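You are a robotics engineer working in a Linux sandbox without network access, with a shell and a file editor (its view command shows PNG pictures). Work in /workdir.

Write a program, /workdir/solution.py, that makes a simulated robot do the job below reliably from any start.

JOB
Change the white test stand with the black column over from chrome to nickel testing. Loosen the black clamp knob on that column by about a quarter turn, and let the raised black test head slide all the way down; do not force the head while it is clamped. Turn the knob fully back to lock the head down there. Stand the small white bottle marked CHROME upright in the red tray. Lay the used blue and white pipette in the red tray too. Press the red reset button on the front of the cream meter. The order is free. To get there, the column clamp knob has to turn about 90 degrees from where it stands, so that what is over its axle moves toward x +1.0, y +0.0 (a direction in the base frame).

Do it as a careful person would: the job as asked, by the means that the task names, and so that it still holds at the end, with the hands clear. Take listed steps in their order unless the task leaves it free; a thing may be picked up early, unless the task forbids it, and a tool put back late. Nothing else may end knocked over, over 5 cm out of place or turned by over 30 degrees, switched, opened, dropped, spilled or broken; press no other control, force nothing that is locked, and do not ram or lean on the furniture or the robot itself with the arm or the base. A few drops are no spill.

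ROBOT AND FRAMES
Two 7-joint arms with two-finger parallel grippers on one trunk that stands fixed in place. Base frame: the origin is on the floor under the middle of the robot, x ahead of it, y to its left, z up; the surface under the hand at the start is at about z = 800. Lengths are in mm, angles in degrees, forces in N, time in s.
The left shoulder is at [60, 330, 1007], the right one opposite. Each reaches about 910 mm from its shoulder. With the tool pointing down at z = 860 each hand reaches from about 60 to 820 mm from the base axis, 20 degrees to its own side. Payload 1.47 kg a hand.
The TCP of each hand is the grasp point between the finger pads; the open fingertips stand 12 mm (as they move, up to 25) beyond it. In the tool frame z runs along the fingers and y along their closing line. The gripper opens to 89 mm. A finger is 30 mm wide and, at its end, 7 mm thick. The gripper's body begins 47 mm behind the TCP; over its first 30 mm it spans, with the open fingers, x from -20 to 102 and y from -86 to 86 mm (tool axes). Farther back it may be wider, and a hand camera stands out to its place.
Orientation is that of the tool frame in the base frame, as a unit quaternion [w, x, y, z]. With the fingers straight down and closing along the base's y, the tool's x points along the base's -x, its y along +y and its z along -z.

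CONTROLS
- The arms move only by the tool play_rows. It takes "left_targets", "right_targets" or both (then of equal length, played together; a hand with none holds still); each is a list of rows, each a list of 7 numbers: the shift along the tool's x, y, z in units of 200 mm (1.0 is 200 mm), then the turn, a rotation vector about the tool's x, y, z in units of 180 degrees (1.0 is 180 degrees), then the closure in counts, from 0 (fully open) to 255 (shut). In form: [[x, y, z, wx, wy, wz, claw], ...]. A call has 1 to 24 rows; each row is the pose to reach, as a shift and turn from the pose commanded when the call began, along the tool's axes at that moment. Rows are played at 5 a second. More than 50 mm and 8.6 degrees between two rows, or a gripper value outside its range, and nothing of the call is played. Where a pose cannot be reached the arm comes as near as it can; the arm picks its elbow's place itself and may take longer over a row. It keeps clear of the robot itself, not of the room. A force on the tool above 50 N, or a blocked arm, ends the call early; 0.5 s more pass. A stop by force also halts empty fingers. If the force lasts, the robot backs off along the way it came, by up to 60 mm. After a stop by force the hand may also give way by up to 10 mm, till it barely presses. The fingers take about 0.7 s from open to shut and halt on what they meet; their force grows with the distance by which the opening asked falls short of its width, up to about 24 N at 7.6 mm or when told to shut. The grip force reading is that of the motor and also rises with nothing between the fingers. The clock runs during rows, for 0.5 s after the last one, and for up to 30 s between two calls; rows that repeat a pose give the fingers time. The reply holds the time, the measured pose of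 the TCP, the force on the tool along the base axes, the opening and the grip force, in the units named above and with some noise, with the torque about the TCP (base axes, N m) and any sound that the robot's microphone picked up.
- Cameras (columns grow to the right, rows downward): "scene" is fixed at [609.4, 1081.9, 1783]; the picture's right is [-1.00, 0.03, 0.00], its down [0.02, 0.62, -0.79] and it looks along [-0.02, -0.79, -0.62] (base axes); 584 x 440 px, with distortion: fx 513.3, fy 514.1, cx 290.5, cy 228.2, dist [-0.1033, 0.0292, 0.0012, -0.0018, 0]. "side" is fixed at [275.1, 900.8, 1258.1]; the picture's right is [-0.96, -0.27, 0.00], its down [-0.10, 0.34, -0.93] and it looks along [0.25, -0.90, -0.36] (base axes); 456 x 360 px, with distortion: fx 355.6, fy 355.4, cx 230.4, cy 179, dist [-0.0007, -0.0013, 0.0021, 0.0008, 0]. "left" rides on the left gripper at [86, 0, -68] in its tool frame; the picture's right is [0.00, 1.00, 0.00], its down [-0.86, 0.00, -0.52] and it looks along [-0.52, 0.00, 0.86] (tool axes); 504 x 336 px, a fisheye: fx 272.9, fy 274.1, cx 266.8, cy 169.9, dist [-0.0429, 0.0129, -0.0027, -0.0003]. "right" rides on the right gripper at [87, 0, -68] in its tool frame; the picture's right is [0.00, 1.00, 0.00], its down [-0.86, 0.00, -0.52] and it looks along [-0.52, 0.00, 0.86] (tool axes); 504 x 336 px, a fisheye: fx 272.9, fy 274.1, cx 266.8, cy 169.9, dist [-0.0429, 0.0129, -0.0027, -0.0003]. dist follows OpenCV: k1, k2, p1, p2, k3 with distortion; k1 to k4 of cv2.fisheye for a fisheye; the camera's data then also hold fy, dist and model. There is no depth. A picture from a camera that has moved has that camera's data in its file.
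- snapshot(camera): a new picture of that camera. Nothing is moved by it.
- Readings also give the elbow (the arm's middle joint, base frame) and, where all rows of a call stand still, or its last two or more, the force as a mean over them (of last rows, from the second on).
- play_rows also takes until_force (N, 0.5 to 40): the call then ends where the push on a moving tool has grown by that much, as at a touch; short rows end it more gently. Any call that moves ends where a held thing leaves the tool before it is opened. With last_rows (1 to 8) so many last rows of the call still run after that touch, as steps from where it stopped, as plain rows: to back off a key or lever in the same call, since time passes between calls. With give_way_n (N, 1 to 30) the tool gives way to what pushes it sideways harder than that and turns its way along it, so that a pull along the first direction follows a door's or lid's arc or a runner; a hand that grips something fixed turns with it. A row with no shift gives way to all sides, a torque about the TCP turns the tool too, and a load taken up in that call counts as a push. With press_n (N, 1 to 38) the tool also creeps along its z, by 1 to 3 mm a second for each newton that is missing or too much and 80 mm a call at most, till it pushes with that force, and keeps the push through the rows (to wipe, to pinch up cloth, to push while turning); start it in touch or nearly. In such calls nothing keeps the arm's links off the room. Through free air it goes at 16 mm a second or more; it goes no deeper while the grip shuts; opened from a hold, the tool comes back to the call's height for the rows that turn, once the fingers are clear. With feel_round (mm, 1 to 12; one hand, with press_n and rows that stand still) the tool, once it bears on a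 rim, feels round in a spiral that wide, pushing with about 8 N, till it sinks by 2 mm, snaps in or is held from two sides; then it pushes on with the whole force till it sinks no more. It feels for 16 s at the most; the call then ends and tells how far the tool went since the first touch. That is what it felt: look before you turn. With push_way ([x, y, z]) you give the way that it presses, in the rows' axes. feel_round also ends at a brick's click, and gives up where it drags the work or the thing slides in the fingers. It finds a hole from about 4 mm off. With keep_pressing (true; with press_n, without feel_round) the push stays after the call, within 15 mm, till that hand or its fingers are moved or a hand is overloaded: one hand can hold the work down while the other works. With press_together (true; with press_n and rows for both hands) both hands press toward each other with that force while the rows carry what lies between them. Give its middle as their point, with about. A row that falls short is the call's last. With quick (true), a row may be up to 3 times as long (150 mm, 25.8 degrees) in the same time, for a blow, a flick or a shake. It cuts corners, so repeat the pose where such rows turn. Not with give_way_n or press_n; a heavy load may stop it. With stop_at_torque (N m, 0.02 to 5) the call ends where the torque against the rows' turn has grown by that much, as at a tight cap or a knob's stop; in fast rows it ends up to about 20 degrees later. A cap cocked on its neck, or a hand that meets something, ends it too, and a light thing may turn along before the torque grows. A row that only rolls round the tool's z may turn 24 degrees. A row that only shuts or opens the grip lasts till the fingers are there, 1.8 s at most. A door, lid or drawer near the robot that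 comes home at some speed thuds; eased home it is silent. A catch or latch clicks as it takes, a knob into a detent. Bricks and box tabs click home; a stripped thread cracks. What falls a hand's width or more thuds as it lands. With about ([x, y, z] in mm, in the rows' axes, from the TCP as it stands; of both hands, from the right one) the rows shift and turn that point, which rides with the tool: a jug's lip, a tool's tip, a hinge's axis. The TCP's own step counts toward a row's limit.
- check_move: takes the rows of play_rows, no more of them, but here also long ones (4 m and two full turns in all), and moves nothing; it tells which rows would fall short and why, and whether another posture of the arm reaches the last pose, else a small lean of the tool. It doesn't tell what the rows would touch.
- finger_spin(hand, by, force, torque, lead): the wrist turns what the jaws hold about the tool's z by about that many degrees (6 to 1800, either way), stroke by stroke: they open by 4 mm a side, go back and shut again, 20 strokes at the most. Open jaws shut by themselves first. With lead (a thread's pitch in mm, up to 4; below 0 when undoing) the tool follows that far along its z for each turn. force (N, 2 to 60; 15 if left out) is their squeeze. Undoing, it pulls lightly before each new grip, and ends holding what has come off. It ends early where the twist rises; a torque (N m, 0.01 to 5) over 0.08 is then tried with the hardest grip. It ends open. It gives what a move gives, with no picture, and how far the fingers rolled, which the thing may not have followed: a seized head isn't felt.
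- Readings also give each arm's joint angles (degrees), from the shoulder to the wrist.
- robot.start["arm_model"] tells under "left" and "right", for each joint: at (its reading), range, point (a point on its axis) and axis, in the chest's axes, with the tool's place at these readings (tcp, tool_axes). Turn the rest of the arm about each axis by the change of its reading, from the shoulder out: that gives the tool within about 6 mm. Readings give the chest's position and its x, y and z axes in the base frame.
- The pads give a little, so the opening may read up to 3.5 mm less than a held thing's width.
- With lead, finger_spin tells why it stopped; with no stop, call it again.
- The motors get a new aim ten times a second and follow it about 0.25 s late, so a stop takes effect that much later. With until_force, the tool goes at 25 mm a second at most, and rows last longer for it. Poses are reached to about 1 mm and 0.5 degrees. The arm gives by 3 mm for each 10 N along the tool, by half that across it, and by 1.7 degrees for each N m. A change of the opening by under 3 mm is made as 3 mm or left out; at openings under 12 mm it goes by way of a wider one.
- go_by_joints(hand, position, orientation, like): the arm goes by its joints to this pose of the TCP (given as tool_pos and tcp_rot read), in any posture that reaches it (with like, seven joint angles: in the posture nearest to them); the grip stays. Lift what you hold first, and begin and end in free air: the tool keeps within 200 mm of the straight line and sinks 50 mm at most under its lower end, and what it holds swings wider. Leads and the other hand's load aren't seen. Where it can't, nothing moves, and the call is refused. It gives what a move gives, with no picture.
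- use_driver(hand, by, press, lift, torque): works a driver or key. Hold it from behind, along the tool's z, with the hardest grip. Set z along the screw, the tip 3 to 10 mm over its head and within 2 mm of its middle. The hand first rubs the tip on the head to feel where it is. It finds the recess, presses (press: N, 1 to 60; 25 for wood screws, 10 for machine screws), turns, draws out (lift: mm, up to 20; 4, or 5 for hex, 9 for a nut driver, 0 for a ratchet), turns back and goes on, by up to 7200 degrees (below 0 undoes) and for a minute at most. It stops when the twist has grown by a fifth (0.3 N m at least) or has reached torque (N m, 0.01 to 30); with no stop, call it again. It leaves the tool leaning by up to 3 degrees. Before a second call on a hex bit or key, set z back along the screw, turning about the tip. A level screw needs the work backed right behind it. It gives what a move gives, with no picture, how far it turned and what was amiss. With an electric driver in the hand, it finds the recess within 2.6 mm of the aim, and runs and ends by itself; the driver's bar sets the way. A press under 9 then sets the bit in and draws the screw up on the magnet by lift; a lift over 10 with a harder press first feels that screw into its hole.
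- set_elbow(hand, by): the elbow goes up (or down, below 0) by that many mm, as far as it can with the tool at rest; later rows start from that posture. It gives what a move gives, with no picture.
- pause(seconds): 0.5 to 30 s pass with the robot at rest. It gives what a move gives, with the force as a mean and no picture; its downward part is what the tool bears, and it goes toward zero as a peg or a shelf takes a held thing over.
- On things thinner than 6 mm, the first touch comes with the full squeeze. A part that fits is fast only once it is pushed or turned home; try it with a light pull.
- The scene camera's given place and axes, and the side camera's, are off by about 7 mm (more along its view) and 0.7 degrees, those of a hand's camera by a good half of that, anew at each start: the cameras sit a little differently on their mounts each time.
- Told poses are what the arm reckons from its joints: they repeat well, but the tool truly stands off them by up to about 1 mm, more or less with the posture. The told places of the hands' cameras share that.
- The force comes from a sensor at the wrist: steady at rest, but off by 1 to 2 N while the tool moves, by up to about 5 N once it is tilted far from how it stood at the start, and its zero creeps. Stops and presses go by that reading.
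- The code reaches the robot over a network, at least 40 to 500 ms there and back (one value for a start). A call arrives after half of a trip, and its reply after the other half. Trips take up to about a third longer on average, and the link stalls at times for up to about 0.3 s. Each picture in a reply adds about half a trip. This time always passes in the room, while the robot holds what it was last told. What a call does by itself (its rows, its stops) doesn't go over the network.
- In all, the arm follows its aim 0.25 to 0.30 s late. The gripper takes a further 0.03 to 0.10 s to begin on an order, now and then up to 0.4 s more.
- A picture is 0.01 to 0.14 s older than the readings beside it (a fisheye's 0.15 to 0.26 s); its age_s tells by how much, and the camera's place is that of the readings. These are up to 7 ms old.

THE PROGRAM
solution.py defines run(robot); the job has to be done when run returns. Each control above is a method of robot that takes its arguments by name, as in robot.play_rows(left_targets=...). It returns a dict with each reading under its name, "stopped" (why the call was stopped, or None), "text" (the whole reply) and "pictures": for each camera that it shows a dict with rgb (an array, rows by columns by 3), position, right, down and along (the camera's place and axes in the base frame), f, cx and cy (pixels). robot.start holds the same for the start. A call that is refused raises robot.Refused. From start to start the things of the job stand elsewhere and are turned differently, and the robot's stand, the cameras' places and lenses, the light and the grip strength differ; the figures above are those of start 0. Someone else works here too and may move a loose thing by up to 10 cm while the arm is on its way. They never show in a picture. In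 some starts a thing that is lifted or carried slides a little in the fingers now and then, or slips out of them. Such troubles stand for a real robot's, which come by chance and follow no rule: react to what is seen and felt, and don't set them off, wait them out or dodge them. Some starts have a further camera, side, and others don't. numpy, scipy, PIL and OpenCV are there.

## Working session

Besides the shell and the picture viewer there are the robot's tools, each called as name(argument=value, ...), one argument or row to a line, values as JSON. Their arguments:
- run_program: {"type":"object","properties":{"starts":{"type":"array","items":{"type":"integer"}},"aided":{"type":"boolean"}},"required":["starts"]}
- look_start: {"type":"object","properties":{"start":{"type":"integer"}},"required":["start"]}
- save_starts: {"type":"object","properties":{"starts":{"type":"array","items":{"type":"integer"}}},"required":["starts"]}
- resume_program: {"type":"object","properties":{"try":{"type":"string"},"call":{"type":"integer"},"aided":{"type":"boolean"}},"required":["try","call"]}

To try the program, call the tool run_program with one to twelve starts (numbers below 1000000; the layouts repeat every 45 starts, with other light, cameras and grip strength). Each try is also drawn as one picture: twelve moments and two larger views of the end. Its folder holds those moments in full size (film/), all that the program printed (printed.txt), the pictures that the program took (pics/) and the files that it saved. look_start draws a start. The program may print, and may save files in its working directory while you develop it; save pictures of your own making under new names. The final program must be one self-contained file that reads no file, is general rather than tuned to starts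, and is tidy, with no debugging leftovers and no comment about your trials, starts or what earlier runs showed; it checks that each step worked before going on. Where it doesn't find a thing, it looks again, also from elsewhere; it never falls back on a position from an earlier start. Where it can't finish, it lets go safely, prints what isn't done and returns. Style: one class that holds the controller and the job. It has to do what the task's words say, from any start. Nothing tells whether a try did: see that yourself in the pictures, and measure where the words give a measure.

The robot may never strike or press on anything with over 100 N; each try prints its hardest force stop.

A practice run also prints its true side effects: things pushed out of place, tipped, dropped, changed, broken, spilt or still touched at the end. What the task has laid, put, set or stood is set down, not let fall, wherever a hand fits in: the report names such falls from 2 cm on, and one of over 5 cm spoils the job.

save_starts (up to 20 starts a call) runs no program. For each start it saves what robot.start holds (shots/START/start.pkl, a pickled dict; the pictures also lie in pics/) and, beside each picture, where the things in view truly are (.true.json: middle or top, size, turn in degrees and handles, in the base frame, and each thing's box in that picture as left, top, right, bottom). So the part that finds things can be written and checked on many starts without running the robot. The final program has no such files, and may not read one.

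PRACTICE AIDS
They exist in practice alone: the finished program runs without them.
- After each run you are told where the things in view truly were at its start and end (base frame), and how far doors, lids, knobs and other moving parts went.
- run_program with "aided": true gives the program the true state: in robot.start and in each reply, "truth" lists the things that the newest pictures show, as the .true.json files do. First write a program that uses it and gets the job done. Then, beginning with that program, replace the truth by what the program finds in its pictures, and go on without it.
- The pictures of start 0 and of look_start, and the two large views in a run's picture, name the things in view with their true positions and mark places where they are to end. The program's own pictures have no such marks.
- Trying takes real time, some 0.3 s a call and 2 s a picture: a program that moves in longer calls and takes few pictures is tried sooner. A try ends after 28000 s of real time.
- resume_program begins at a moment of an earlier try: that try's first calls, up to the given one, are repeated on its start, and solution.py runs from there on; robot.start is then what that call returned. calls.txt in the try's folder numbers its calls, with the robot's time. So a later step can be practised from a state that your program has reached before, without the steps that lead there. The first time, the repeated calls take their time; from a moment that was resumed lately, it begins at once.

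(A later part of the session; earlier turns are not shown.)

run_program(
  starts=[67,68,69,70,72,73,74,76,77,78],
)

```text
start 67: the program ran to its end; ended at 378 s after 157 calls; force stops 0; side effects: none; picture: runs/024_start67/film.png
truly, at the start (base frame, mm): column clamp knob middle [751.0, -174.0, 1007.0], turned to 0.0 degrees (shut 0.0, open 180.0); test head middle [670.0, -236.0, 1019.0], slid to 90.0 (shut 0.0, open 100.0); chrome electrolyte bottle middle [437.0, -163.0, 847.0], turned -73.0 degrees; reject tray top [380.0, 379.0, 804.0], turned -20.0 degrees; pipette middle [378.0, -37.0, 810.0], turned -163.0 degrees; bottle cap middle [437.0, -163.0, 888.0], turned -73.0 degrees; bottle cap middle [452.0, -280.0, 888.0], turned -123.0 degrees; test cell middle [613.0, -254.0, 971.0], slid to -2.0 (shut -2.0, open 4.0); stop key middle [537.0, 100.0, 879.0], slid to -0.0 (shut 0.0, open 2.0); end point knob middle [525.0, 32.0, 863.0], turned to 0.0 degrees (shut -60.0, open 60.0); nickel electrolyte bottle middle [452.0, -280.0, 847.0], turned -123.0 degrees; balance knob middle [524.0, -33.0, 865.0], turned to 0.0 degrees (shut -120.0, open 120.0); pipette plunger middle [260.0, -73.0, 811.0], slid to -0.0 (shut 0.0, open 15.0); spanner middle [582.0, -229.0, 856.0], turned -82.0 degrees; rubber pad middle [575.0, -238.0, 845.0], turned -90.0 degrees; left tilt foot middle [534.0, 205.0, 819.0], turned to -0.0 degrees (shut 0.0, open 95.0)
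truly, at the end (base frame, mm): column clamp knob middle [751.0, -174.0, 913.0], turned to 0.0 degrees (shut 0.0, open 180.0); test head middle [670.0, -237.0, 925.0], slid to -3.9 (shut 0.0, open 100.0); chrome electrolyte bottle middle [319.0, 359.0, 851.0], turned 27.0 degrees; reject tray top [380.0, 379.0, 804.0], turned -20.0 degrees; pipette middle [388.0, 366.0, 814.0], turned 128.0 degrees; reset button middle [524.0, -7.0, 860.0], slid to -0.0 (shut 0.0, open 2.0); bottle cap middle [319.0, 359.0, 892.0], turned 27.0 degrees; pipette plunger middle [312.0, 465.0, 815.0], slid to -0.0 (shut 0.0, open 15.0); reject tray middle [380.0, 379.0, 830.0], turned -20.0 degrees; bottle cap middle [452.0, -280.0, 888.0], turned -123.0 degrees; anvil middle [378.0, -750.0, 1129.0], slid to -0.0 (shut -30.0, open 35.0); diamond indenter middle [378.0, -750.0, 1256.0], slid to -0.0 (shut 0.0, open 5.0); waste beaker middle [435.0, -446.0, 831.0], turned -140.0 degrees; water beaker middle [440.0, -383.0, 831.0], turned -138.0 degrees; handwheel middle [374.0, -750.0, 1009.0], turned to -0.0 degrees (shut -1350.0, open 1560.0); nickel electrolyte bottle middle [452.0, -280.0, 847.0], turned -123.0 degrees
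truly, parts that move: column clamp knob turns from 0 (shut) to 180 (open) degrees: 0 at the start, 0 to 90.2 on the way, 0 at the end; test head slides from 0 (shut) to 100 (open) mm: 90 at the start, -4.2 to 90 on the way, -3.9 at the end; test cell slides from -2 (shut) to 4 (open) mm: -2 at the start, -2 to 4 on the way, 3.9 at the end; stop key slides from 0 (shut) to 2 (open) mm: -0 at the start, -0 to -0 on the way, -0 at the end; end point knob turns from -60 (shut) to 60 (open) degrees: 0 at the start, 0 to 0 on the way, 0 at the end; balance knob turns from -120 (shut) to 120 (open) degrees: 0 at the start, 0 to 0 on the way, 0 at the end; pipette plunger slides from 0 (shut) to 15 (open) mm: -0 at the start, -0 to -0 on the way, -0 at the end; left tilt foot turns from 0 (shut) to 95 (open) degrees: -0 at the start, -0 to -0 on the way, -0 at the end
The changeover is done.

start 68: the program ran to its end; ended at 339 s after 156 calls; force stops 0; side effects: none; picture: runs/024_start68/film.png
truly, at the start (base frame, mm): column clamp knob middle [851.0, -74.0, 1007.0], turned to 0.0 degrees (shut 0.0, open 180.0); test head middle [770.0, -137.0, 1019.0], slid to 90.0 (shut 0.0, open 100.0); chrome electrolyte bottle middle [403.0, -423.0, 847.0], turned -69.0 degrees; reject tray top [451.0, 363.0, 804.0], turned -77.0 degrees; pipette middle [436.0, -98.0, 810.0], turned 97.0 degrees; nickel electrolyte bottle middle [552.0, -180.0, 847.0], turned -123.0 degrees; bottle cap middle [403.0, -423.0, 888.0], turned -69.0 degrees; test cell middle [713.0, -154.0, 971.0], slid to -2.0 (shut -2.0, open 4.0); pipette plunger middle [420.0, 25.0, 811.0], slid to -0.0 (shut 0.0, open 15.0); water beaker middle [540.0, -284.0, 831.0], turned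 -138.0 degrees; waste beaker middle [535.0, -346.0, 831.0], turned -140.0 degrees
truly, at the end (base frame, mm): column clamp knob middle [852.0, -75.0, 913.0], turned to -0.0 degrees (shut 0.0, open 180.0); test head middle [771.0, -137.0, 925.0], slid to -3.9 (shut 0.0, open 100.0); chrome electrolyte bottle middle [437.0, 278.0, 851.0], turned 31.0 degrees; reject tray top [451.0, 363.0, 804.0], turned -77.0 degrees; pipette middle [462.0, 350.0, 814.0], turned 135.0 degrees; reset button middle [625.0, 93.0, 860.0], slid to -0.0 (shut 0.0, open 2.0); bottle cap middle [437.0, 278.0, 892.0], turned 31.0 degrees; pipette plunger middle [374.0, 437.0, 815.0], slid to -0.0 (shut 0.0, open 15.0); anvil middle [478.0, -650.0, 1129.0], slid to -0.0 (shut -30.0, open 35.0); diamond indenter middle [478.0, -650.0, 1256.0], slid to -0.0 (shut 0.0, open 5.0); handwheel middle [474.0, -650.0, 1009.0], turned to -0.0 degrees (shut -1350.0, open 1560.0); reject tray middle [451.0, 363.0, 830.0], turned -77.0 degrees
truly, parts that move: column clamp knob turns from 0 (shut) to 180 (open) degrees: 0 at the start, 0 to 90.2 on the way, -0 at the end; test head slides from 0 (shut) to 100 (open) mm: 90 at the start, -4.2 to 90 on the way, -3.9 at the end; test cell slides from -2 (shut) to 4 (open) mm: -2 at the start, -2 to 4 on the way, 3.9 at the end; pipette plunger slides from 0 (shut) to 15 (open) mm: -0 at the start, -0 to -0 on the way, -0 at the end; anvil slides from -30 (shut) to 35 (open) mm: -0 at the start, -0 to -0 on the way, -0 at the end; diamond indenter slides from 0 (shut) to 5 (open) mm: -0 at the start, -0 to -0 on the way, -0 at the end; handwheel turns from -1350 (shut) to 1560 (open) degrees: -0 at the start, -0 to -0 on the way, -0 at the end; end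 point knob turns from -60 (shut) to 60 (open) degrees: 0 at the start, 0 to 0 on the way, 0 at the end
The changeover is done.

start 69: the program ran to its end; ended at 378 s after 155 calls; force stops 0; side effects: none; picture: runs/024_start69/film.png
truly, at the start (base frame, mm): column clamp knob middle [801.0, -74.0, 1007.0], turned to 0.0 degrees (shut 0.0, open 180.0); test head middle [720.0, -137.0, 1019.0], slid to 90.0 (shut 0.0, open 100.0); chrome electrolyte bottle middle [341.0, -342.0, 847.0], turned -163.0 degrees; reject tray top [429.0, 515.0, 804.0], turned -79.0 degrees; pipette middle [334.0, -53.0, 810.0], turned 101.0 degrees; bottle cap middle [502.0, -180.0, 888.0], turned -123.0 degrees; test cell middle [663.0, -154.0, 971.0], slid to -2.0 (shut -2.0, open 4.0); bottle cap middle [341.0, -342.0, 888.0], turned -163.0 degrees; nickel electrolyte bottle middle [502.0, -180.0, 847.0], turned -123.0 degrees; pipette plunger middle [312.0, 69.0, 811.0], slid to -0.0 (shut 0.0, open 15.0); end point knob middle [575.0, 131.0, 863.0], turned to 0.0 degrees (shut -60.0, open 60.0); water beaker middle [490.0, -284.0, 831.0], turned -138.0 degrees; balance knob middle [574.0, 67.0, 865.0], turned to 0.0 degrees (shut -120.0, open 120.0); spanner middle [632.0, -129.0, 856.0], turned -82.0 degrees; rubber pad middle [625.0, -138.0, 845.0], turned -90.0 degrees; waste beaker middle [485.0, -346.0, 831.0], turned -140.0 degrees
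truly, at the end (base frame, mm): column clamp knob middle [801.0, -74.0, 914.0], turned to 0.0 degrees (shut 0.0, open 180.0); test head middle [720.0, -137.0, 926.0], slid to -3.2 (shut 0.0, open 100.0); chrome electrolyte bottle middle [412.0, 430.0, 851.0], turned -139.0 degrees; reject tray top [429.0, 515.0, 804.0], turned -79.0 degrees; pipette middle [440.0, 502.0, 815.0], turned 132.0 degrees; reset button middle [575.0, 93.0, 860.0], slid to -0.0 (shut 0.0, open 2.0); bottle cap middle [412.0, 430.0, 892.0], turned -139.0 degrees; anvil middle [428.0, -650.0, 1129.0], slid to -0.0 (shut -30.0, open 35.0); handwheel middle [424.0, -650.0, 1009.0], turned to -0.0 degrees (shut -1350.0, open 1560.0); pipette plunger middle [357.0, 594.0, 815.0], slid to -0.0 (shut 0.0, open 15.0); reject tray middle [429.0, 515.0, 830.0], turned -79.0 degrees
truly, parts that move: column clamp knob turns from 0 (shut) to 180 (open) degrees: 0 at the start, 0 to 90.5 on the way, 0 at the end; test head slides from 0 (shut) to 100 (open) mm: 90 at the start, -4 to 90 on the way, -3.2 at the end; test cell slides from -2 (shut) to 4 (open) mm: -2 at the start, -2 to 4 on the way, 3.1 at the end; pipette plunger slides from 0 (shut) to 15 (open) mm: -0 at the start, -0 to -0 on the way, -0 at the end; end point knob turns from -60 (shut) to 60 (open) degrees: 0 at the start, 0 to 0 on the way, 0 at the end; balance knob turns from -120 (shut) to 120 (open) degrees: 0 at the start, 0 to 0 on the way, 0 at the end; anvil slides from -30 (shut) to 35 (open) mm: -0 at the start, -0 to -0 on the way, -0 at the end; handwheel turns from -1350 (shut) to 1560 (open) degrees: -0 at the start, -0 to -0 on the way, -0 at the end
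The changeover is done.

start 70: the program ran to its end; ended at 344 s after 153 calls; force stops 0; side effects: none; picture: runs/024_start70/film.png
truly, at the start (base frame, mm): column clamp knob middle [801.0, -124.0, 1007.0], turned to 0.0 degrees (shut 0.0, open 180.0); test head middle [720.0, -187.0, 1019.0], slid to 90.0 (shut 0.0, open 100.0); chrome electrolyte bottle middle [679.0, -355.0, 847.0], turned 78.0 degrees; reject tray top [431.0, 289.0, 804.0], turned -97.0 degrees; pipette middle [325.0, 9.0, 810.0], turned 85.0 degrees; bottle cap middle [502.0, -230.0, 888.0], turned -123.0 degrees; test cell middle [663.0, -204.0, 971.0], slid to -2.0 (shut -2.0, open 4.0); nickel electrolyte bottle middle [502.0, -230.0, 847.0], turned -123.0 degrees; water beaker middle [490.0, -334.0, 831.0], turned -138.0 degrees; spanner middle [632.0, -179.0, 856.0], turned -82.0 degrees; waste beaker middle [485.0, -396.0, 831.0], turned -140.0 degrees; rubber pad middle [625.0, -188.0, 845.0], turned -90.0 degrees; pipette plunger middle [335.0, 133.0, 811.0], slid to -0.0 (shut 0.0, open 15.0); bottle cap middle [679.0, -355.0, 888.0], turned 78.0 degrees; end point knob middle [575.0, 81.0, 863.0], turned to 0.0 degrees (shut -60.0, open 60.0); balance knob middle [574.0, 17.0, 865.0], turned to 0.0 degrees (shut -120.0, open 120.0)
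truly, at the end (base frame, mm): column clamp knob middle [801.0, -124.0, 913.0], turned to 0.0 degrees (shut 0.0, open 180.0); test head middle [720.0, -187.0, 925.0], slid to -3.9 (shut 0.0, open 100.0); chrome electrolyte bottle middle [390.0, 215.0, 851.0], turned -58.0 degrees; reject tray top [431.0, 289.0, 804.0], turned -97.0 degrees; pipette middle [425.0, 302.0, 814.0], turned -65.0 degrees; reset button middle [574.0, 43.0, 860.0], slid to -0.0 (shut 0.0, open 2.0); bottle cap middle [390.0, 215.0, 892.0], turned -58.0 degrees; anvil middle [428.0, -700.0, 1129.0], slid to -0.0 (shut -30.0, open 35.0); diamond indenter middle [428.0, -700.0, 1256.0], slid to -0.0 (shut 0.0, open 5.0); handwheel middle [424.0, -700.0, 1009.0], turned to -0.0 degrees (shut -1350.0, open 1560.0); reject tray middle [431.0, 289.0, 830.0], turned -97.0 degrees
truly, parts that move: column clamp knob turns from 0 (shut) to 180 (open) degrees: 0 at the start, 0 to 90.7 on the way, 0 at the end; test head slides from 0 (shut) to 100 (open) mm: 90 at the start, -4.1 to 90 on the way, -3.9 at the end; test cell slides from -2 (shut) to 4 (open) mm: -2 at the start, -2 to 4 on the way, 3.8 at the end; pipette plunger slides from 0 (shut) to 15 (open) mm: -0 at the start, -0 to -0 on the way, -0 at the end; end point knob turns from -60 (shut) to 60 (open) degrees: 0 at the start, 0 to 0 on the way, 0 at the end; balance knob turns from -120 (shut) to 120 (open) degrees: 0 at the start, 0 to 0 on the way, 0 at the end; anvil slides from -30 (shut) to 35 (open) mm: -0 at the start, -0 to -0 on the way, -0 at the end; diamond indenter slides from 0 (shut) to 5 (open) mm: -0 at the start, -0 to -0 on the way, -0 at the end
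The changeover is done.

start 72: the program ran to its end; ended at 373 s after 156 calls; force stops 0; side effects: none; picture: runs/024_start72/film.png
truly, at the start (base frame, mm): column clamp knob middle [801.0, -124.0, 1007.0], turned to 0.0 degrees (shut 0.0, open 180.0); test head middle [720.0, -186.0, 1019.0], slid to 90.0 (shut 0.0, open 100.0); chrome electrolyte bottle middle [655.0, -401.0, 847.0], turned 115.0 degrees; reject tray top [415.0, 240.0, 804.0], turned -90.0 degrees; pipette middle [389.0, -108.0, 810.0], turned -150.0 degrees; test cell middle [663.0, -204.0, 971.0], slid to -2.0 (shut -2.0, open 4.0); end point knob middle [575.0, 82.0, 863.0], turned to 0.0 degrees (shut -60.0, open 60.0); pipette plunger middle [281.0, -170.0, 811.0], slid to -0.0 (shut 0.0, open 15.0); nickel electrolyte bottle middle [502.0, -230.0, 847.0], turned -123.0 degrees; balance knob middle [574.0, 17.0, 865.0], turned to 0.0 degrees (shut -120.0, open 120.0); reject tray middle [415.0, 240.0, 830.0], turned -90.0 degrees; water beaker middle [490.0, -333.0, 831.0], turned -138.0 degrees
truly, at the end (base frame, mm): column clamp knob middle [802.0, -124.0, 913.0], turned to 0.0 degrees (shut 0.0, open 180.0); test head middle [721.0, -186.0, 925.0], slid to -4.0 (shut 0.0, open 100.0); chrome electrolyte bottle middle [381.0, 159.0, 851.0], turned -165.0 degrees; reject tray top [415.0, 240.0, 804.0], turned -90.0 degrees; pipette middle [423.0, 227.0, 815.0], turned 122.0 degrees; reset button middle [574.0, 43.0, 860.0], slid to -0.0 (shut 0.0, open 2.0); pipette plunger middle [357.0, 332.0, 815.0], slid to -0.0 (shut 0.0, open 15.0); anvil middle [428.0, -700.0, 1129.0], slid to -0.0 (shut -30.0, open 35.0); bottle cap middle [381.0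, 159.0, 892.0], turned -165.0 degrees; diamond indenter middle [428.0, -700.0, 1256.0], slid to -0.0 (shut 0.0, open 5.0); handwheel middle [424.0, -700.0, 1009.0], turned to -0.0 degrees (shut -1350.0, open 1560.0); reject tray middle [415.0, 240.0, 830.0], turned -90.0 degrees
truly, parts that move: column clamp knob turns from 0 (shut) to 180 (open) degrees: 0 at the start, 0 to 90 on the way, 0 at the end; test head slides from 0 (shut) to 100 (open) mm: 90 at the start, -4.3 to 90 on the way, -4 at the end; test cell slides from -2 (shut) to 4 (open) mm: -2 at the start, -2 to 4 on the way, 3.9 at the end; end point knob turns from -60 (shut) to 60 (open) degrees: 0 at the start, 0 to 0 on the way, 0 at the end; pipette plunger slides from 0 (shut) to 15 (open) mm: -0 at the start, -0 to -0 on the way, -0 at the end; balance knob turns from -120 (shut) to 120 (open) degrees: 0 at the start, 0 to 0 on the way, 0 at the end; right tilt foot turns from 0 (shut) to 95 (open) degrees: -0 at the start, -0 to -0 on the way, -0 at the end; anvil slides from -30 (shut) to 35 (open) mm: -0 at the start, -0 to -0 on the way, -0 at the end
The changeover is done.

start 73: the program ran to its end; ended at 424 s after 200 calls; force stops 0; side effects: none; picture: runs/024_start73/film.png
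truly, at the start (base frame, mm): column clamp knob middle [851.0, -174.0, 1007.0], turned to 0.0 degrees (shut 0.0, open 180.0); test head middle [770.0, -237.0, 1019.0], slid to 90.0 (shut 0.0, open 100.0); chrome electrolyte bottle middle [705.0, -434.0, 847.0], turned 51.0 degrees; reject tray top [468.0, 217.0, 804.0], turned -111.0 degrees; pipette middle [456.0, -169.0, 810.0], turned 10.0 degrees; reject tray middle [468.0, 217.0, 830.0], turned -111.0 degrees; end point knob middle [625.0, 31.0, 863.0], turned to 0.0 degrees (shut -60.0, open 60.0); balance knob middle [624.0, -33.0, 865.0], turned to 0.0 degrees (shut -120.0, open 120.0); bottle cap middle [552.0, -280.0, 888.0], turned -123.0 degrees; left tilt foot middle [634.0, 205.0, 819.0], turned to -0.0 degrees (shut 0.0, open 95.0)
truly, at the end (base frame, mm): column clamp knob middle [851.0, -175.0, 913.0], turned to 0.0 degrees (shut 0.0, open 180.0); test head middle [770.0, -237.0, 925.0], slid to -4.0 (shut 0.0, open 100.0); chrome electrolyte bottle middle [410.0, 153.0, 851.0], turned 112.0 degrees; reject tray top [468.0, 217.0, 804.0], turned -111.0 degrees; pipette middle [466.0, 232.0, 814.0], turned -79.0 degrees; reset button middle [624.0, -7.0, 860.0], slid to -0.0 (shut 0.0, open 2.0); bottle cap middle [410.0, 153.0, 892.0], turned 112.0 degrees
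truly, parts that move: column clamp knob turns from 0 (shut) to 180 (open) degrees: 0 at the start, 0 to 90.7 on the way, 0 at the end; test head slides from 0 (shut) to 100 (open) mm: 90 at the start, -4.2 to 90 on the way, -4 at the end; end point knob turns from -60 (shut) to 60 (open) degrees: 0 at the start, 0 to 0 on the way, 0 at the end; balance knob turns from -120 (shut) to 120 (open) degrees: 0 at the start, 0 to 0 on the way, 0 at the end; left tilt foot turns from 0 (shut) to 95 (open) degrees: -0 at the start, -0 to -0 on the way, -0 at the end; test cell slides from -2 (shut) to 4 (open) mm: -2 at the start, -2 to 4 on the way, 4 at the end; pipette plunger slides from 0 (shut) to 15 (open) mm: -0 at the start, -0 to -0 on the way, -0 at the end; right tilt foot turns from 0 (shut) to 95 (open) degrees: -0 at the start, -0 to -0 on the way, -0 at the end
Could not lay the pipette in the tray yet: the pipette slipped out of the fingers
The changeover is done.

start 74: the program ran to its end; ended at 339 s after 159 calls; force stops 0; side effects: none; picture: runs/024_start74/film.png
truly, at the start (base frame, mm): column clamp knob middle [801.0, -124.0, 1007.0], turned to 0.0 degrees (shut 0.0, open 180.0); test head middle [720.0, -187.0, 1019.0], slid to 90.0 (shut 0.0, open 100.0); chrome electrolyte bottle middle [341.0, -390.0, 847.0], turned -126.0 degrees; reject tray top [401.0, 301.0, 804.0], turned 110.0 degrees; pipette middle [356.0, -207.0, 810.0], turned 62.0 degrees; bottle cap middle [502.0, -230.0, 888.0], turned -123.0 degrees; test cell middle [663.0, -204.0, 971.0], slid to -2.0 (shut -2.0, open 4.0); end point knob middle [575.0, 81.0, 863.0], turned to 0.0 degrees (shut -60.0, open 60.0); balance knob middle [574.0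, 17.0, 865.0], turned to 0.0 degrees (shut -120.0, open 120.0); bottle cap middle [341.0, -390.0, 888.0], turned -126.0 degrees; nickel electrolyte bottle middle [502.0, -230.0, 847.0], turned -123.0 degrees; pipette plunger middle [415.0, -97.0, 811.0], slid to -0.0 (shut 0.0, open 15.0); right tilt foot middle [577.0, 7.0, 819.0], turned to -0.0 degrees (shut 0.0, open 95.0); reject tray middle [401.0, 301.0, 830.0], turned 110.0 degrees
truly, at the end (base frame, mm): column clamp knob middle [801.0, -124.0, 913.0], turned to -0.0 degrees (shut 0.0, open 180.0); test head middle [720.0, -187.0, 925.0], slid to -3.9 (shut 0.0, open 100.0); chrome electrolyte bottle middle [387.0, 222.0, 851.0], turned -46.0 degrees; reject tray top [401.0, 301.0, 804.0], turned 110.0 degrees; pipette middle [412.0, 291.0, 814.0], turned 142.0 degrees; reset button middle [574.0, 43.0, 860.0], slid to -0.0 (shut 0.0, open 2.0); pipette plunger middle [314.0, 367.0, 815.0], slid to -0.0 (shut 0.0, open 15.0); bottle cap middle [387.0, 222.0, 892.0], turned -46.0 degrees; anvil middle [428.0, -700.0, 1129.0], slid to -0.0 (shut -30.0, open 35.0); reject tray middle [401.0, 301.0, 830.0], turned 110.0 degrees; handwheel middle [424.0, -700.0, 1009.0], turned to -0.0 degrees (shut -1350.0, open 1560.0)
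truly, parts that move: column clamp knob turns from 0 (shut) to 180 (open) degrees: 0 at the start, 0 to 89.9 on the way, -0 at the end; test head slides from 0 (shut) to 100 (open) mm: 90 at the start, -4.1 to 90 on the way, -3.9 at the end; test cell slides from -2 (shut) to 4 (open) mm: -2 at the start, -2 to 4 on the way, 3.8 at the end; end point knob turns from -60 (shut) to 60 (open) degrees: 0 at the start, 0 to 0 on the way, 0 at the end; balance knob turns from -120 (shut) to 120 (open) degrees: 0 at the start, 0 to 0 on the way, 0 at the end; pipette plunger slides from 0 (shut) to 15 (open) mm: -0 at the start, -0 to -0 on the way, -0 at the end; right tilt foot turns from 0 (shut) to 95 (open) degrees: -0 at the start, -0 to -0 on the way, -0 at the end; anvil slides from -30 (shut) to 35 (open) mm: -0 at the start, -0 to -0 on the way, -0 at the end
The changeover is done.

start 76: the program ran to its end; ended at 379 s after 165 calls; force stops 0; side effects: none; picture: runs/024_start76/film.png
truly, at the start (base frame, mm): column clamp knob middle [801.0, -124.0, 1007.0], turned to 0.0 degrees (shut 0.0, open 180.0); test head middle [720.0, -187.0, 1019.0], slid to 90.0 (shut 0.0, open 100.0); chrome electrolyte bottle middle [511.0, -493.0, 847.0], turned -127.0 degrees; reject tray top [393.0, 155.0, 804.0], turned 98.0 degrees; pipette middle [386.0, -138.0, 810.0], turned 65.0 degrees; bottle cap middle [502.0, -230.0, 888.0], turned -123.0 degrees; nickel electrolyte bottle middle [502.0, -230.0, 847.0], turned -123.0 degrees; test cell middle [663.0, -204.0, 971.0], slid to -2.0 (shut -2.0, open 4.0); water beaker middle [490.0, -334.0, 831.0], turned -138.0 degrees; pipette plunger middle [438.0, -26.0, 811.0], slid to -0.0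 (shut 0.0, open 15.0); waste beaker middle [485.0, -396.0, 831.0], turned -140.0 degrees; reject tray middle [393.0, 155.0, 830.0], turned 98.0 degrees; spanner middle [632.0, -179.0, 856.0], turned -82.0 degrees; bottle cap middle [511.0, -493.0, 888.0], turned -127.0 degrees; rubber pad middle [625.0, -188.0, 845.0], turned -90.0 degrees
truly, at the end (base frame, mm): column clamp knob middle [802.0, -124.0, 913.0], turned to -0.0 degrees (shut 0.0, open 180.0); test head middle [721.0, -187.0, 925.0], slid to -4.0 (shut 0.0, open 100.0); chrome electrolyte bottle middle [346.0, 81.0, 851.0], turned -108.0 degrees; reject tray top [388.0, 157.0, 804.0], turned 97.0 degrees; pipette middle [396.0, 144.0, 815.0], turned 129.0 degrees; reset button middle [574.0, 43.0, 860.0], slid to -0.0 (shut 0.0, open 2.0); anvil middle [428.0, -700.0, 1129.0], slid to -0.0 (shut -30.0, open 35.0); pipette plunger middle [319.0, 241.0, 815.0], slid to -0.0 (shut 0.0, open 15.0); diamond indenter middle [428.0, -700.0, 1256.0], slid to -0.0 (shut 0.0, open 5.0); handwheel middle [424.0, -700.0, 1009.0], turned to -0.0 degrees (shut -1350.0, open 1560.0); bottle cap middle [346.0, 81.0, 892.0], turned -108.0 degrees
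truly, parts that move: column clamp knob turns from 0 (shut) to 180 (open) degrees: 0 at the start, 0 to 89.8 on the way, -0 at the end; test head slides from 0 (shut) to 100 (open) mm: 90 at the start, -4.2 to 90 on the way, -4 at the end; test cell slides from -2 (shut) to 4 (open) mm: -2 at the start, -2 to 4 on the way, 3.9 at the end; pipette plunger slides from 0 (shut) to 15 (open) mm: -0 at the start, -0 to -0 on the way, -0 at the end; balance knob turns from -120 (shut) to 120 (open) degrees: 0 at the start, 0 to 0 on the way, 0 at the end; right tilt foot turns from 0 (shut) to 95 (open) degrees: -0 at the start, -0 to -0 on the way, -0 at the end; anvil slides from -30 (shut) to 35 (open) mm: -0 at the start, -0 to -0 on the way, -0 at the end; diamond indenter slides from 0 (shut) to 5 (open) mm: -0 at the start, -0 to -0 on the way, -0 at the end
The changeover is done.

start 77: the program ran to its end; ended at 455 s after 178 calls; force stops 0; side effects: none; picture: runs/024_start77/film.png
truly, at the start (base frame, mm): column clamp knob middle [851.0, -124.0, 1007.0], turned to 0.0 degrees (shut 0.0, open 180.0); test head middle [770.0, -187.0, 1019.0], slid to 90.0 (shut 0.0, open 100.0); chrome electrolyte bottle middle [705.0, -429.0, 847.0], turned -48.0 degrees; reject tray top [451.0, 198.0, 804.0], turned -87.0 degrees; pipette middle [466.0, -170.0, 810.0], turned 95.0 degrees; bottle cap middle [552.0, -230.0, 888.0], turned -123.0 degrees; reject tray middle [451.0, 198.0, 830.0], turned -87.0 degrees
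truly, at the end (base frame, mm): column clamp knob middle [851.0, -124.0, 913.0], turned to 0.0 degrees (shut 0.0, open 180.0); test head middle [770.0, -187.0, 925.0], slid to -3.9 (shut 0.0, open 100.0); chrome electrolyte bottle middle [413.0, 125.0, 851.0], turned 11.0 degrees; reject tray top [451.0, 198.0, 804.0], turned -87.0 degrees; pipette middle [459.0, 186.0, 814.0], turned 125.0 degrees; reset button middle [624.0, 43.0, 860.0], slid to -0.0 (shut 0.0, open 2.0); pipette plunger middle [388.0, 287.0, 815.0], slid to -0.0 (shut 0.0, open 15.0); anvil middle [478.0, -700.0, 1129.0], slid to -0.0 (shut -30.0, open 35.0); diamond indenter middle [478.0, -700.0, 1256.0], slid to -0.0 (shut 0.0, open 5.0); bottle cap middle [413.0, 125.0, 892.0], turned 11.0 degrees; handwheel middle [474.0, -700.0, 1009.0], turned to -0.0 degrees (shut -1350.0, open 1560.0)
truly, parts that move: column clamp knob turns from 0 (shut) to 180 (open) degrees: 0 at the start, 0 to 90.3 on the way, 0 at the end; test head slides from 0 (shut) to 100 (open) mm: 90 at the start, -4.1 to 90 on the way, -3.9 at the end; pipette plunger slides from 0 (shut) to 15 (open) mm: -0 at the start, -0 to -0 on the way, -0 at the end; test cell slides from -2 (shut) to 4 (open) mm: -2 at the start, -2 to 4 on the way, 3.9 at the end; balance knob turns from -120 (shut) to 120 (open) degrees: 0 at the start, 0 to 0 on the way, 0 at the end; anvil slides from -30 (shut) to 35 (open) mm: -0 at the start, -0 to -0 on the way, -0 at the end; end point knob turns from -60 (shut) to 60 (open) degrees: 0 at the start, 0 to 0 on the way, 0 at the end; left tilt foot turns from 0 (shut) to 95 (open) degrees: -0 at the start, -0 to -0 on the way, -0 at the end
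Could not stand the chrome bottle in the tray yet: the bottle is not where it was
The changeover is done.

start 78: the program ran to its end; ended at 326 s after 153 calls; force stops 0; side effects: none; picture: runs/024_start78/film.png
truly, at the start (base frame, mm): column clamp knob middle [801.0, -74.0, 1007.0], turned to 0.0 degrees (shut 0.0, open 180.0); test head middle [720.0, -137.0, 1019.0], slid to 90.0 (shut 0.0, open 100.0); chrome electrolyte bottle middle [390.0, -397.0, 847.0], turned 45.0 degrees; reject tray top [406.0, 373.0, 804.0], turned -111.0 degrees; pipette middle [462.0, 34.0, 810.0], turned -134.0 degrees; diamond indenter middle [428.0, -650.0, 1256.0], slid to -0.0 (shut 0.0, open 5.0); anvil middle [428.0, -650.0, 1129.0], slid to -0.0 (shut -30.0, open 35.0); handwheel middle [424.0, -650.0, 1009.0], turned to -0.0 degrees (shut -1350.0, open 1560.0); bottle cap middle [390.0, -397.0, 888.0], turned 45.0 degrees; end point knob middle [575.0, 131.0, 863.0], turned to 0.0 degrees (shut -60.0, open 60.0); balance knob middle [574.0, 67.0, 865.0], turned to 0.0 degrees (shut -120.0, open 120.0); reject tray middle [406.0, 373.0, 830.0], turned -111.0 degrees; load lever middle [466.0, -789.0, 942.0], turned to -0.0 degrees (shut 0.0, open 60.0); pipette plunger middle [377.0, -55.0, 811.0], slid to -0.0 (shut 0.0, open 15.0); right tilt foot middle [577.0, 57.0, 819.0], turned to -0.0 degrees (shut 0.0, open 95.0); left tilt foot middle [584.0, 305.0, 819.0], turned to -0.0 degrees (shut 0.0, open 95.0)
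truly, at the end (base frame, mm): column clamp knob middle [801.0, -74.0, 913.0], turned to 0.0 degrees (shut 0.0, open 180.0); test head middle [720.0, -137.0, 925.0], slid to -3.8 (shut 0.0, open 100.0); chrome electrolyte bottle middle [346.0, 308.0, 851.0], turned 132.0 degrees; reject tray top [406.0, 373.0, 804.0], turned -111.0 degrees; pipette middle [408.0, 357.0, 815.0], turned 101.0 degrees; reset button middle [575.0, 93.0, 860.0], slid to -0.0 (shut 0.0, open 2.0); bottle cap middle [346.0, 308.0, 892.0], turned 132.0 degrees; anvil middle [428.0, -650.0, 1129.0], slid to -0.0 (shut -30.0, open 35.0); diamond indenter middle [428.0, -650.0, 1256.0], slid to -0.0 (shut 0.0, open 5.0); handwheel middle [424.0, -650.0, 1009.0], turned to -0.0 degrees (shut -1350.0, open 1560.0); pipette plunger middle [385.0, 479.0, 815.0], slid to -0.0 (shut 0.0, open 15.0); reject tray middle [406.0, 373.0, 830.0], turned -111.0 degrees
truly, parts that move: column clamp knob turns from 0 (shut) to 180 (open) degrees: 0 at the start, 0 to 89.9 on the way, 0 at the end; test head slides from 0 (shut) to 100 (open) mm: 90 at the start, -4.1 to 90 on the way, -3.8 at the end; diamond indenter slides from 0 (shut) to 5 (open) mm: -0 at the start, -0 to -0 on the way, -0 at the end; anvil slides from -30 (shut) to 35 (open) mm: -0 at the start, -0 to -0 on the way, -0 at the end; handwheel turns from -1350 (shut) to 1560 (open) degrees: -0 at the start, -0 to -0 on the way, -0 at the end; end point knob turns from -60 (shut) to 60 (open) degrees: 0 at the start, 0 to 0 on the way, 0 at the end; balance knob turns from -120 (shut) to 120 (open) degrees: 0 at the start, 0 to 0 on the way, 0 at the end; load lever turns from 0 (shut) to 60 (open) degrees: -0 at the start, -0 to -0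 on the way, -0 at the end
The changeover is done.
```

```bash
cd /workdir; ls; ls runs | tail -30; wc -l src/*; cat mk.sh ev.sh
```

```text
armview.py
ba.py
ba2.py
dv.py
e1.py
e2.py
e3.py
e4.py
ed.py
env.py
ev.sh
fake.py
fing.py
kn.py
lg.py
lib.py
mk.sh
mont.py
mounts.pkl
mounts2.pkl
off.py
old
ov.py
pics
plan.py
runs
shots
solution.py
src
src_v1
src_v2
stage_drop.py
stage_rim.py
stage_roll.py
start0
t1.py
t10.py
t11.py
t12.py
t13.py
t2.py
t3.py
t4.py
t5.py
t6.py
t7.py
t8.py
t9.py
tab.py
tab2.py
v
why.py
x_grip.py
zoom.py
017_start65
018_start61
019_start104
019_start58
019_start60
019_start62
019_start63
019_start64
019_start65
019_start66
020_start61
020_start62
020_start64
021_start62
021_start64
021_start66
022_start62
022_start64
023_start104
023_start109
024_start67
024_start68
024_start69
024_start70
024_start72
024_start73
024_start74
024_start76
024_start77
024_start78
  202 src/a_geom.py
  125 src/b_calib.py
  299 src/c_vision.py
   65 src/c_xlabel.py
  184 src/d_motion.py
  547 src/e_job.py
   33 src/x_dev.py
 1455 total
#!/bin/bash
# mk.sh [dev]: builds solution.py
cd /workdir
if [ "$1" = dev ]; then cat src/[a-e]*.py src/x_dev.py > solution.py; else cat src/[a-e]*.py > solution.py; fi
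python3 -c "import ast;ast.parse(open('solution.py').read())" && wc -l solution.py
#!/bin/bash
# ev.sh start from to : condensed events
f=$(ls -d runs/*_start$1 | tail -1)/events.txt
awk -v a=$2 -v b=$3 '{if ($1+0>0) t=$1+0; if (t>=a && t<=b) print}' $f | grep -v 'fit.*q0\.[012]\|fit.*q-' | sed 's/work\/\(<lambda>\/\)\?//; s/put_away\/carry\///; s/ (.* hand):.*changed.*/ touch/; s/; the commanded.*//; s/  */ /g; s/play //' | cut -d' ' -f1,2,4- | cut -c1-150
```

```bash
cd /workdir; cat src/a_geom.py src/b_calib.py
```

```text
"""Changes the test stand over from chrome to nickel testing.

Everything is found with the two hand cameras, by fitting the known shapes of
the things to the pictures.  Lengths are in mm and angles in degrees; a pose is
a pair (position, rotation matrix) in the base frame.
"""
from collections import Counter
from itertools import product
from types import SimpleNamespace

import cv2
import numpy as np
from scipy.ndimage import map_coordinates
from scipy.optimize import least_squares
from scipy.spatial.transform import Rotation

HANDS = ("left", "right")
SIDE = {"left": 1.0, "right": -1.0}
X, Y, Z = np.eye(3)
DOWN = np.diag([-1.0, 1.0, -1.0])
BENCH = 800.0
OPEN = 89.0
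CAMERA_PLACE = np.array([86.0, 0.0, -68.9])
CAMERA_AXES = np.array([[0.0, -0.856, -0.517], [1.0, 0.0, 0.0], [0.0, -0.517, 0.856]])
USUAL_POSTURE = [23, -27, 0, 112, 0, 95, -67]
LEVEL_POSTURE = [20, 20, 0, 100, -60, 25, -25]
KNOB_IN_HAND = np.array([-7.0, 0.0, 11.0])
KNOB_WIDTHS = (18, 27)
LIFT = 86.0
UNDERFOOT = ("bench", "small things")


# ---------------------------------------------------------------- geometry

def length(v):
    return np.linalg.norm(v, axis=-1)


def unit(v):
    v = np.asarray(v, float)
    return v / length(v)[..., None]


def turn(axis, degrees):
    """Rotation matrix about a unit axis."""
    return cv2.Rodrigues(np.radians(degrees) * np.asarray(axis, float))[0]


def turn_of(rotation):
    """Rotation vector of a matrix, in degrees."""
    return np.degrees(Rotation.from_matrix(rotation).as_rotvec())


def heading(degrees):
    """Level unit vectors at these azimuths."""
    a = np.radians(degrees)
    return np.stack([np.cos(a), np.sin(a), 0 * a], -1)


def azimuth(v):
    return np.degrees(np.arctan2(v[..., 1], v[..., 0]))


def at_height(point, z):
    return np.array([point[0], point[1], z], float)


def facing(yaw, pitch=0.0):
    """Tool axes: fingers down, then swung forward by pitch, then turned by yaw.

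    The camera is behind the fingers, seen along the yaw direction; a pitch
    above zero brings it under them and a pitch below zero over them."""
    return turn(Z, yaw) @ turn(Y, -pitch) @ DOWN


def hub(hand):
    """The pose in free air from which a hand sets out."""
    return np.array([360, 200 * SIDE[hand], 1150]), facing(90 * SIDE[hand])


def shifted(pose, by):
    return pose[0] + by, pose[1]


def between(start, end, step, swing, long_way=False):
    """Evenly spaced poses after start, up to end."""
    spin = turn_of(start[1].T @ end[1])
    if long_way:
        spin = spin - 360 * unit(spin)
    count = int(max(1, np.ceil(length(end[0] - start[0]) / step), np.ceil(length(spin) / swing)))
    return [(start[0] + (end[0] - start[0]) * f, start[1] @ turn(spin, f))
            for f in np.arange(1, count + 1) / count]


def grid(*axes):
    return np.stack(np.meshgrid(*axes, indexing="ij"), -1).reshape(-1, len(axes))


def block(low, high, origin=(0, 0, 0), yaw=0.0, rounding=0.0):
    """An upright obstacle: middle, half sizes, yaw and a radius added in plan."""
    low, high = np.array(low, float), np.array(high, float)
    return np.r_[origin + turn(Z, yaw) @ (low + high) / 2, (high - low) / 2, yaw, rounding]


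def ball_blocks(balls, margin=0.0):
    return [block((0, 0, -r), (0, 0, r), middle, rounding=r + margin) for *middle, r in balls]


def gaps(balls, blocks):
    """Distances between balls (x, y, z, radius) and obstacles."""
    d = balls[:, None, :3] - blocks[:, :3]
    c, s = heading(blocks[:, 6]).T[:2]
    out = np.abs([c * d[..., 0] + s * d[..., 1], c * d[..., 1] - s * d[..., 0], d[..., 2]])
    out -= blocks[:, 3:6].T[:, None]
    level = np.hypot(*np.maximum(out[:2], 0)) + np.minimum(out[:2].max(0), 0) - blocks[:, 7]
    outside = np.hypot(np.maximum(level, 0), np.maximum(out[2], 0))
    return outside + np.minimum(np.maximum(level, out[2]), 0) - balls[:, 3:]


# ---------------------------------------------------------------- arm model

def arm_model(start, hand):
    model = start["arm_model"][hand]
    origin, axes = np.array(start["chest position"]), np.array(start["chest axes"])
    return SimpleNamespace(
        at=np.array(model["at"]), limits=np.array(model["range"]).T + [[8], [-8]],
        points=origin + np.array(model["point"]) @ axes, axes=unit(np.array(model["axis"]) @ axes),
        tcp=origin + np.array(model["tcp"]) @ axes, tool=(np.array(model["tool_axes"]) @ axes).T)


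def forward(arm, joints):
    """Tool pose, and a point on each joint's axis with that axis."""
    rotation, shift = np.eye(3), np.zeros(3)
    points, axes = np.empty((7, 3)), np.empty((7, 3))
    for i, change in enumerate(joints - arm.at):
        points[i], axes[i] = rotation @ arm.points[i] + shift, rotation @ arm.axes[i]
        step = turn(axes[i], change)
        rotation, shift = step @ rotation, step @ (shift - points[i]) + points[i]
    return (rotation @ arm.tcp + shift, rotation @ arm.tool), points, axes


def inverse(arm, pose, joints, rounds=8):
    """Joint angles near the given ones that reach the pose, or None."""
    for _ in range(rounds):
        (place, rotation), points, axes = forward(arm, joints)
        miss = np.r_[pose[0] - place, 200 * cv2.Rodrigues(pose[1] @ rotation.T)[0].ravel()]
        if length(miss) < 1:
            return joints if 27 < joints[3] and abs(joints[5]) > 10 else None
        jacobian = np.r_[np.cross(axes, place - points).T, 200 * axes.T]
        step = np.degrees(jacobian.T @ np.linalg.solve(jacobian @ jacobian.T + 100 * np.eye(6), miss))
        joints = np.clip(joints + step * min(1, 12 / np.abs(step).max()), *arm.limits)
    return None


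def hand_balls(pose, opening, load=()):
    """Balls (x, y, z, radius) that cover the hand and its load."""
    half = opening / 2
    reach = np.sqrt(55 ** 2 - (half - 9) ** 2) - 42
    finger = [(x, half + 4, z + reach, 8) for x in (-8, 8) for z in (3, -12, -28)]
    finger += [(0, half + 16, reach - 44, 13), (0, 41 + 0.7 * half, 1.9 * reach - 70, 12),
               (0, 27, -72, 28), (0, 22, -110, 38), (-42, 8, -102, 27)]
    balls = np.array([(x, side * y, z, radius) for x, y, z, radius in finger for side in (-1, 1)]
                     + [(0, 0, -150, 40), (0, 0, -195, 42), (0, 0, -247, 45), (88, 0, -70, 24), (60, 0, -100, 14)]
                     + list(load), float)
    return np.c_[pose[0] + balls[:, :3] @ pose[1].T, balls[:, 3]]


def arm_balls(arm, joints, opening, load=()):
    """Balls that cover the hand, its load and the forearm."""
    pose, points, axes = forward(arm, joints)
    wrist, elbow = points[5], points[3]
    back = axes[4] * np.sign(axes[4] @ (elbow - wrist))
    forearm = [(*(wrist + along * back + aside * axes[5]), radius) for along, aside, radius in (
        (0, 0, 46), (0, 58, 44), (60, 60, 42), (120, 45, 42), (180, 5, 46), (260, 0, 50), (340, 0, 55))]
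    return np.vstack([hand_balls(pose, opening, load), forearm, [(*elbow, 75)]])


# ---------------------------------------------------------------- cameras

def project(view, points):
    """Pixels (column, row) of points in a fisheye view."""
    local = (points - view.place) @ view.axes
    aside = np.hypot(local[..., 0], local[..., 1]) + 1e-9
    angle = np.minimum(np.arctan2(aside, local[..., 2]), 1.5)
    radius = angle * np.polyval(view.bend, angle * angle)
    return view.centre + view.focal * local[..., :2] * (radius / aside)[..., None]


def sight_lines(view, pixels):
    flat = (pixels - view.centre) / view.focal
    angle = radius = length(flat) + 1e-9
    for _ in range(8):
        angle = radius / np.polyval(view.bend, angle * angle)
    local = np.concatenate([flat * (np.sin(angle) / radius)[..., None], np.cos(angle)[..., None]], -1)
    return local @ view.axes.T


def sample(image, pixels):
    """Image values at pixels; not a number outside the picture."""
    return map_coordinates(image, [pixels[..., 1], pixels[..., 0]], order=1, cval=np.nan)


def edge_offsets(image, pixels, normals):
    """How far along each normal the image rises most steeply, within 4 pixels, and by how much it rises."""
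    steps = np.arange(-4, 4.1, 0.25)
    profile = sample(image, pixels[:, None] + steps[:, None] * normals[:, None])
    rise = np.nan_to_num(np.diff(profile))
    peak = np.maximum(rise - 0.4 * rise.max(1, keepdims=True), 0) + 1e-9
    return peak @ (steps[1:] - 0.125) / peak.sum(1), np.sum(rise * (peak > 1e-9), 1)


def aiming(camera, direction, roll=0.0):
    """Tool pose that has the camera at this place, looking this way."""
    direction = unit(direction)
    slope = np.degrees(np.arccos(-direction[2]))
    rotation = turn(direction, roll) @ facing(azimuth(direction), slope - 31.1)
    return camera - rotation @ CAMERA_PLACE, rotation


def looking_down(camera):
    """Tool pose that has the camera at this place, looking straight down."""
    rotation = facing(180, -31)
    return camera - rotation @ CAMERA_PLACE, rotation


def mounted(view, mount, tool=None):
    """The view with its camera set on the tool.

    A mount is the camera's shift and turn (three numbers each) from where it is meant to sit."""
    place, rotation = tool or view.tool
    return SimpleNamespace(**{
        **vars(view), "place": place + rotation @ (CAMERA_PLACE + mount[:3]),
        "axes": rotation @ CAMERA_AXES @ turn(mount[3:6], 1)})


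def behind_hand(view):
    """Mask of the pixels that show the hand and its load, or lie outside the lens."""
    rows, columns = view.rgb.shape[:2]
    radius = length((grid(np.arange(rows), np.arange(columns))[:, ::-1] - view.centre) / view.focal)
    mask = (radius > 1.04).reshape(rows, columns).astype(np.uint8)
    mask[-12:] = 1
    half, tip = view.opening / 2, min(25, 14 + 0.3 * (OPEN - view.opening))
    for side in (-1, 1):
        for part in (box((-17, half - 2, -40), (17, half + 11, tip)),
                     box((-20, half - 14, -60), (20, half + 36, tip - 38))):
            corners = project(view, view.tool[0] + (part * (1, side, 1)) @ view.tool[1].T)
            cv2.fillConvexPoly(mask, cv2.convexHull(corners.astype(np.int32)), 1)
    for *middle, radius in view.load:
        place = view.tool[0] + view.tool[1] @ middle
        size = view.focal[0] * (radius + 5) / length(place - view.place)
        cv2.circle(mask, project(view, place).astype(int).tolist(), int(size), 1, -1)
    return mask


def finger_check(views):
    """A first mount from the open fingers' outline, and a function that tells how far a mount misses it."""
    half = 44.45
    strokes = (((-9, half, 10.17), (8, half, 10.17), Z, 8),
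               ((-14.13, half, -12), (-14.13, half, 4), -X, 8),
               ((15, half + 2.3, 10.45), (15, half + 4.3, 10.45), Z, 3),
               ((15, half + 7.79, -3), (15, half + 7.79, 7), Y, 6),
               ((15, half + 8.7, -23), (15, half + 8.7, -9), Y, 7))
    points, along, outward = np.array(
        [np.array([point, unit(np.subtract(end, start)), out]) * (1, side, 1) for side in (-1, 1)
         for start, end, out, count in strokes for point in np.linspace(start, end, count)]).swapaxes(0, 1)
    grey = np.mean([view.rgb.mean(2) for view in views], 0)

    def seen(mount, spots):
        return project(mounted(views[0], mount, (np.zeros(3), np.eye(3))), spots)

    mount = np.zeros(7)
    normal = unit(seen(mount, points + along) - seen(mount, points))[:, ::-1] * (1, -1)
    normal *= np.sign(np.sum(normal * (seen(mount, points + outward) - seen(mount, points)), 1))[:, None]
    shifts = grid(*[np.arange(-14, 14.5)] * 3)
    pixels = seen(mount, points - shifts[:, None])
    smooth = np.log(cv2.GaussianBlur(grey, (0, 0), 1.2) + 10)
    contrast = np.minimum(sample(smooth, pixels + 2 * normal) - sample(smooth, pixels - 2 * normal), 0.6)
    mount[:3] = shifts[np.nansum(contrast, 1).argmax()]
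    for _ in range(3):
        offsets, strength = edge_offsets(grey, seen(mount, points), normal)
        edges, clear = seen(mount, points) + normal * offsets[:, None], strength > 15

        def misses(trial):
            """The seventh number of a trial is how much the fingers' edges bloom, in pixels."""
            apart = np.sum((seen(trial, points) - edges) * normal, 1) + trial[6]
            return np.r_[apart[clear], trial * (0.03, 0.03, 0.03, 0.6, 0.6, 0.6, 0.3)]

        mount = least_squares(misses, mount, loss="soft_l1", f_scale=0.3).x
    return mount, misses


def calibrate(views):
    """Both cameras' mounts, from their fingers and from the spots that the views share."""
    firsts, checks = zip(*[finger_check([view for view in views if view.hand == hand]) for hand in HANDS])

    def cameras(x):
        return [mounted(view, x.reshape(2, -1)[HANDS.index(view.hand)]) for view in views]

    x, spots, pairs = np.concatenate(firsts), [], []
    sift = cv2.SIFT_create(contrastThreshold=0.012)
    for view in cameras(x):
        grey, free = (cv2.resize(image, None, fx=2, fy=2) for image in (
            view.rgb.mean(2).astype(np.uint8), 1 - cv2.dilate(behind_hand(view), np.ones((9, 9)))))
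        keys, looks = sift.detectAndCompute(grey, free)
        spots.append((cv2.KeyPoint_convert(keys) / 2 - 0.375, looks))
    for i, j in grid(range(len(views)), range(len(views))):
        if i < j and length(views[i].tool[0] - views[j].tool[0]) > 60:
            found = cv2.BFMatcher().knnMatch(spots[i][1], spots[j][1], k=2)
            pairs += [(i, j, *spots[i][0][a.queryIdx], *spots[j][0][a.trainIdx])
                      for a, b in found if a.distance < 0.75 * b.distance]
    pairs = np.array(pairs).reshape(-1, 6)
    owners, pixels = pairs[:, :2].astype(int), pairs[:, 2:].reshape(-1, 2, 2)

    def passes(x):
        """How far the two sight lines to each spot pass each other, in pixels."""
        lines, places = np.empty((2, len(pairs), 2, 3))
        for i, view in enumerate(cameras(x)):
            lines[owners == i], places[owners == i] = sight_lines(view, pixels[owners == i]), view.place
        planes = np.cross(unit(places[:, 1:] - places[:, :1]), lines)
        return view.focal[0] * np.sum(planes[:, 0] * lines[:, 1], 1) / np.hypot(*length(planes).T)

    for limit in (8, 3, 1.5):
        good = np.abs(passes(x)) < limit
        x = least_squares(lambda x: np.r_[0.5 * passes(x)[good], checks[0](x[:7]), checks[1](x[7:])],
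                          x, loss="soft_l1", f_scale=0.3).x
    return dict(zip(HANDS, x.reshape(2, -1)))
```

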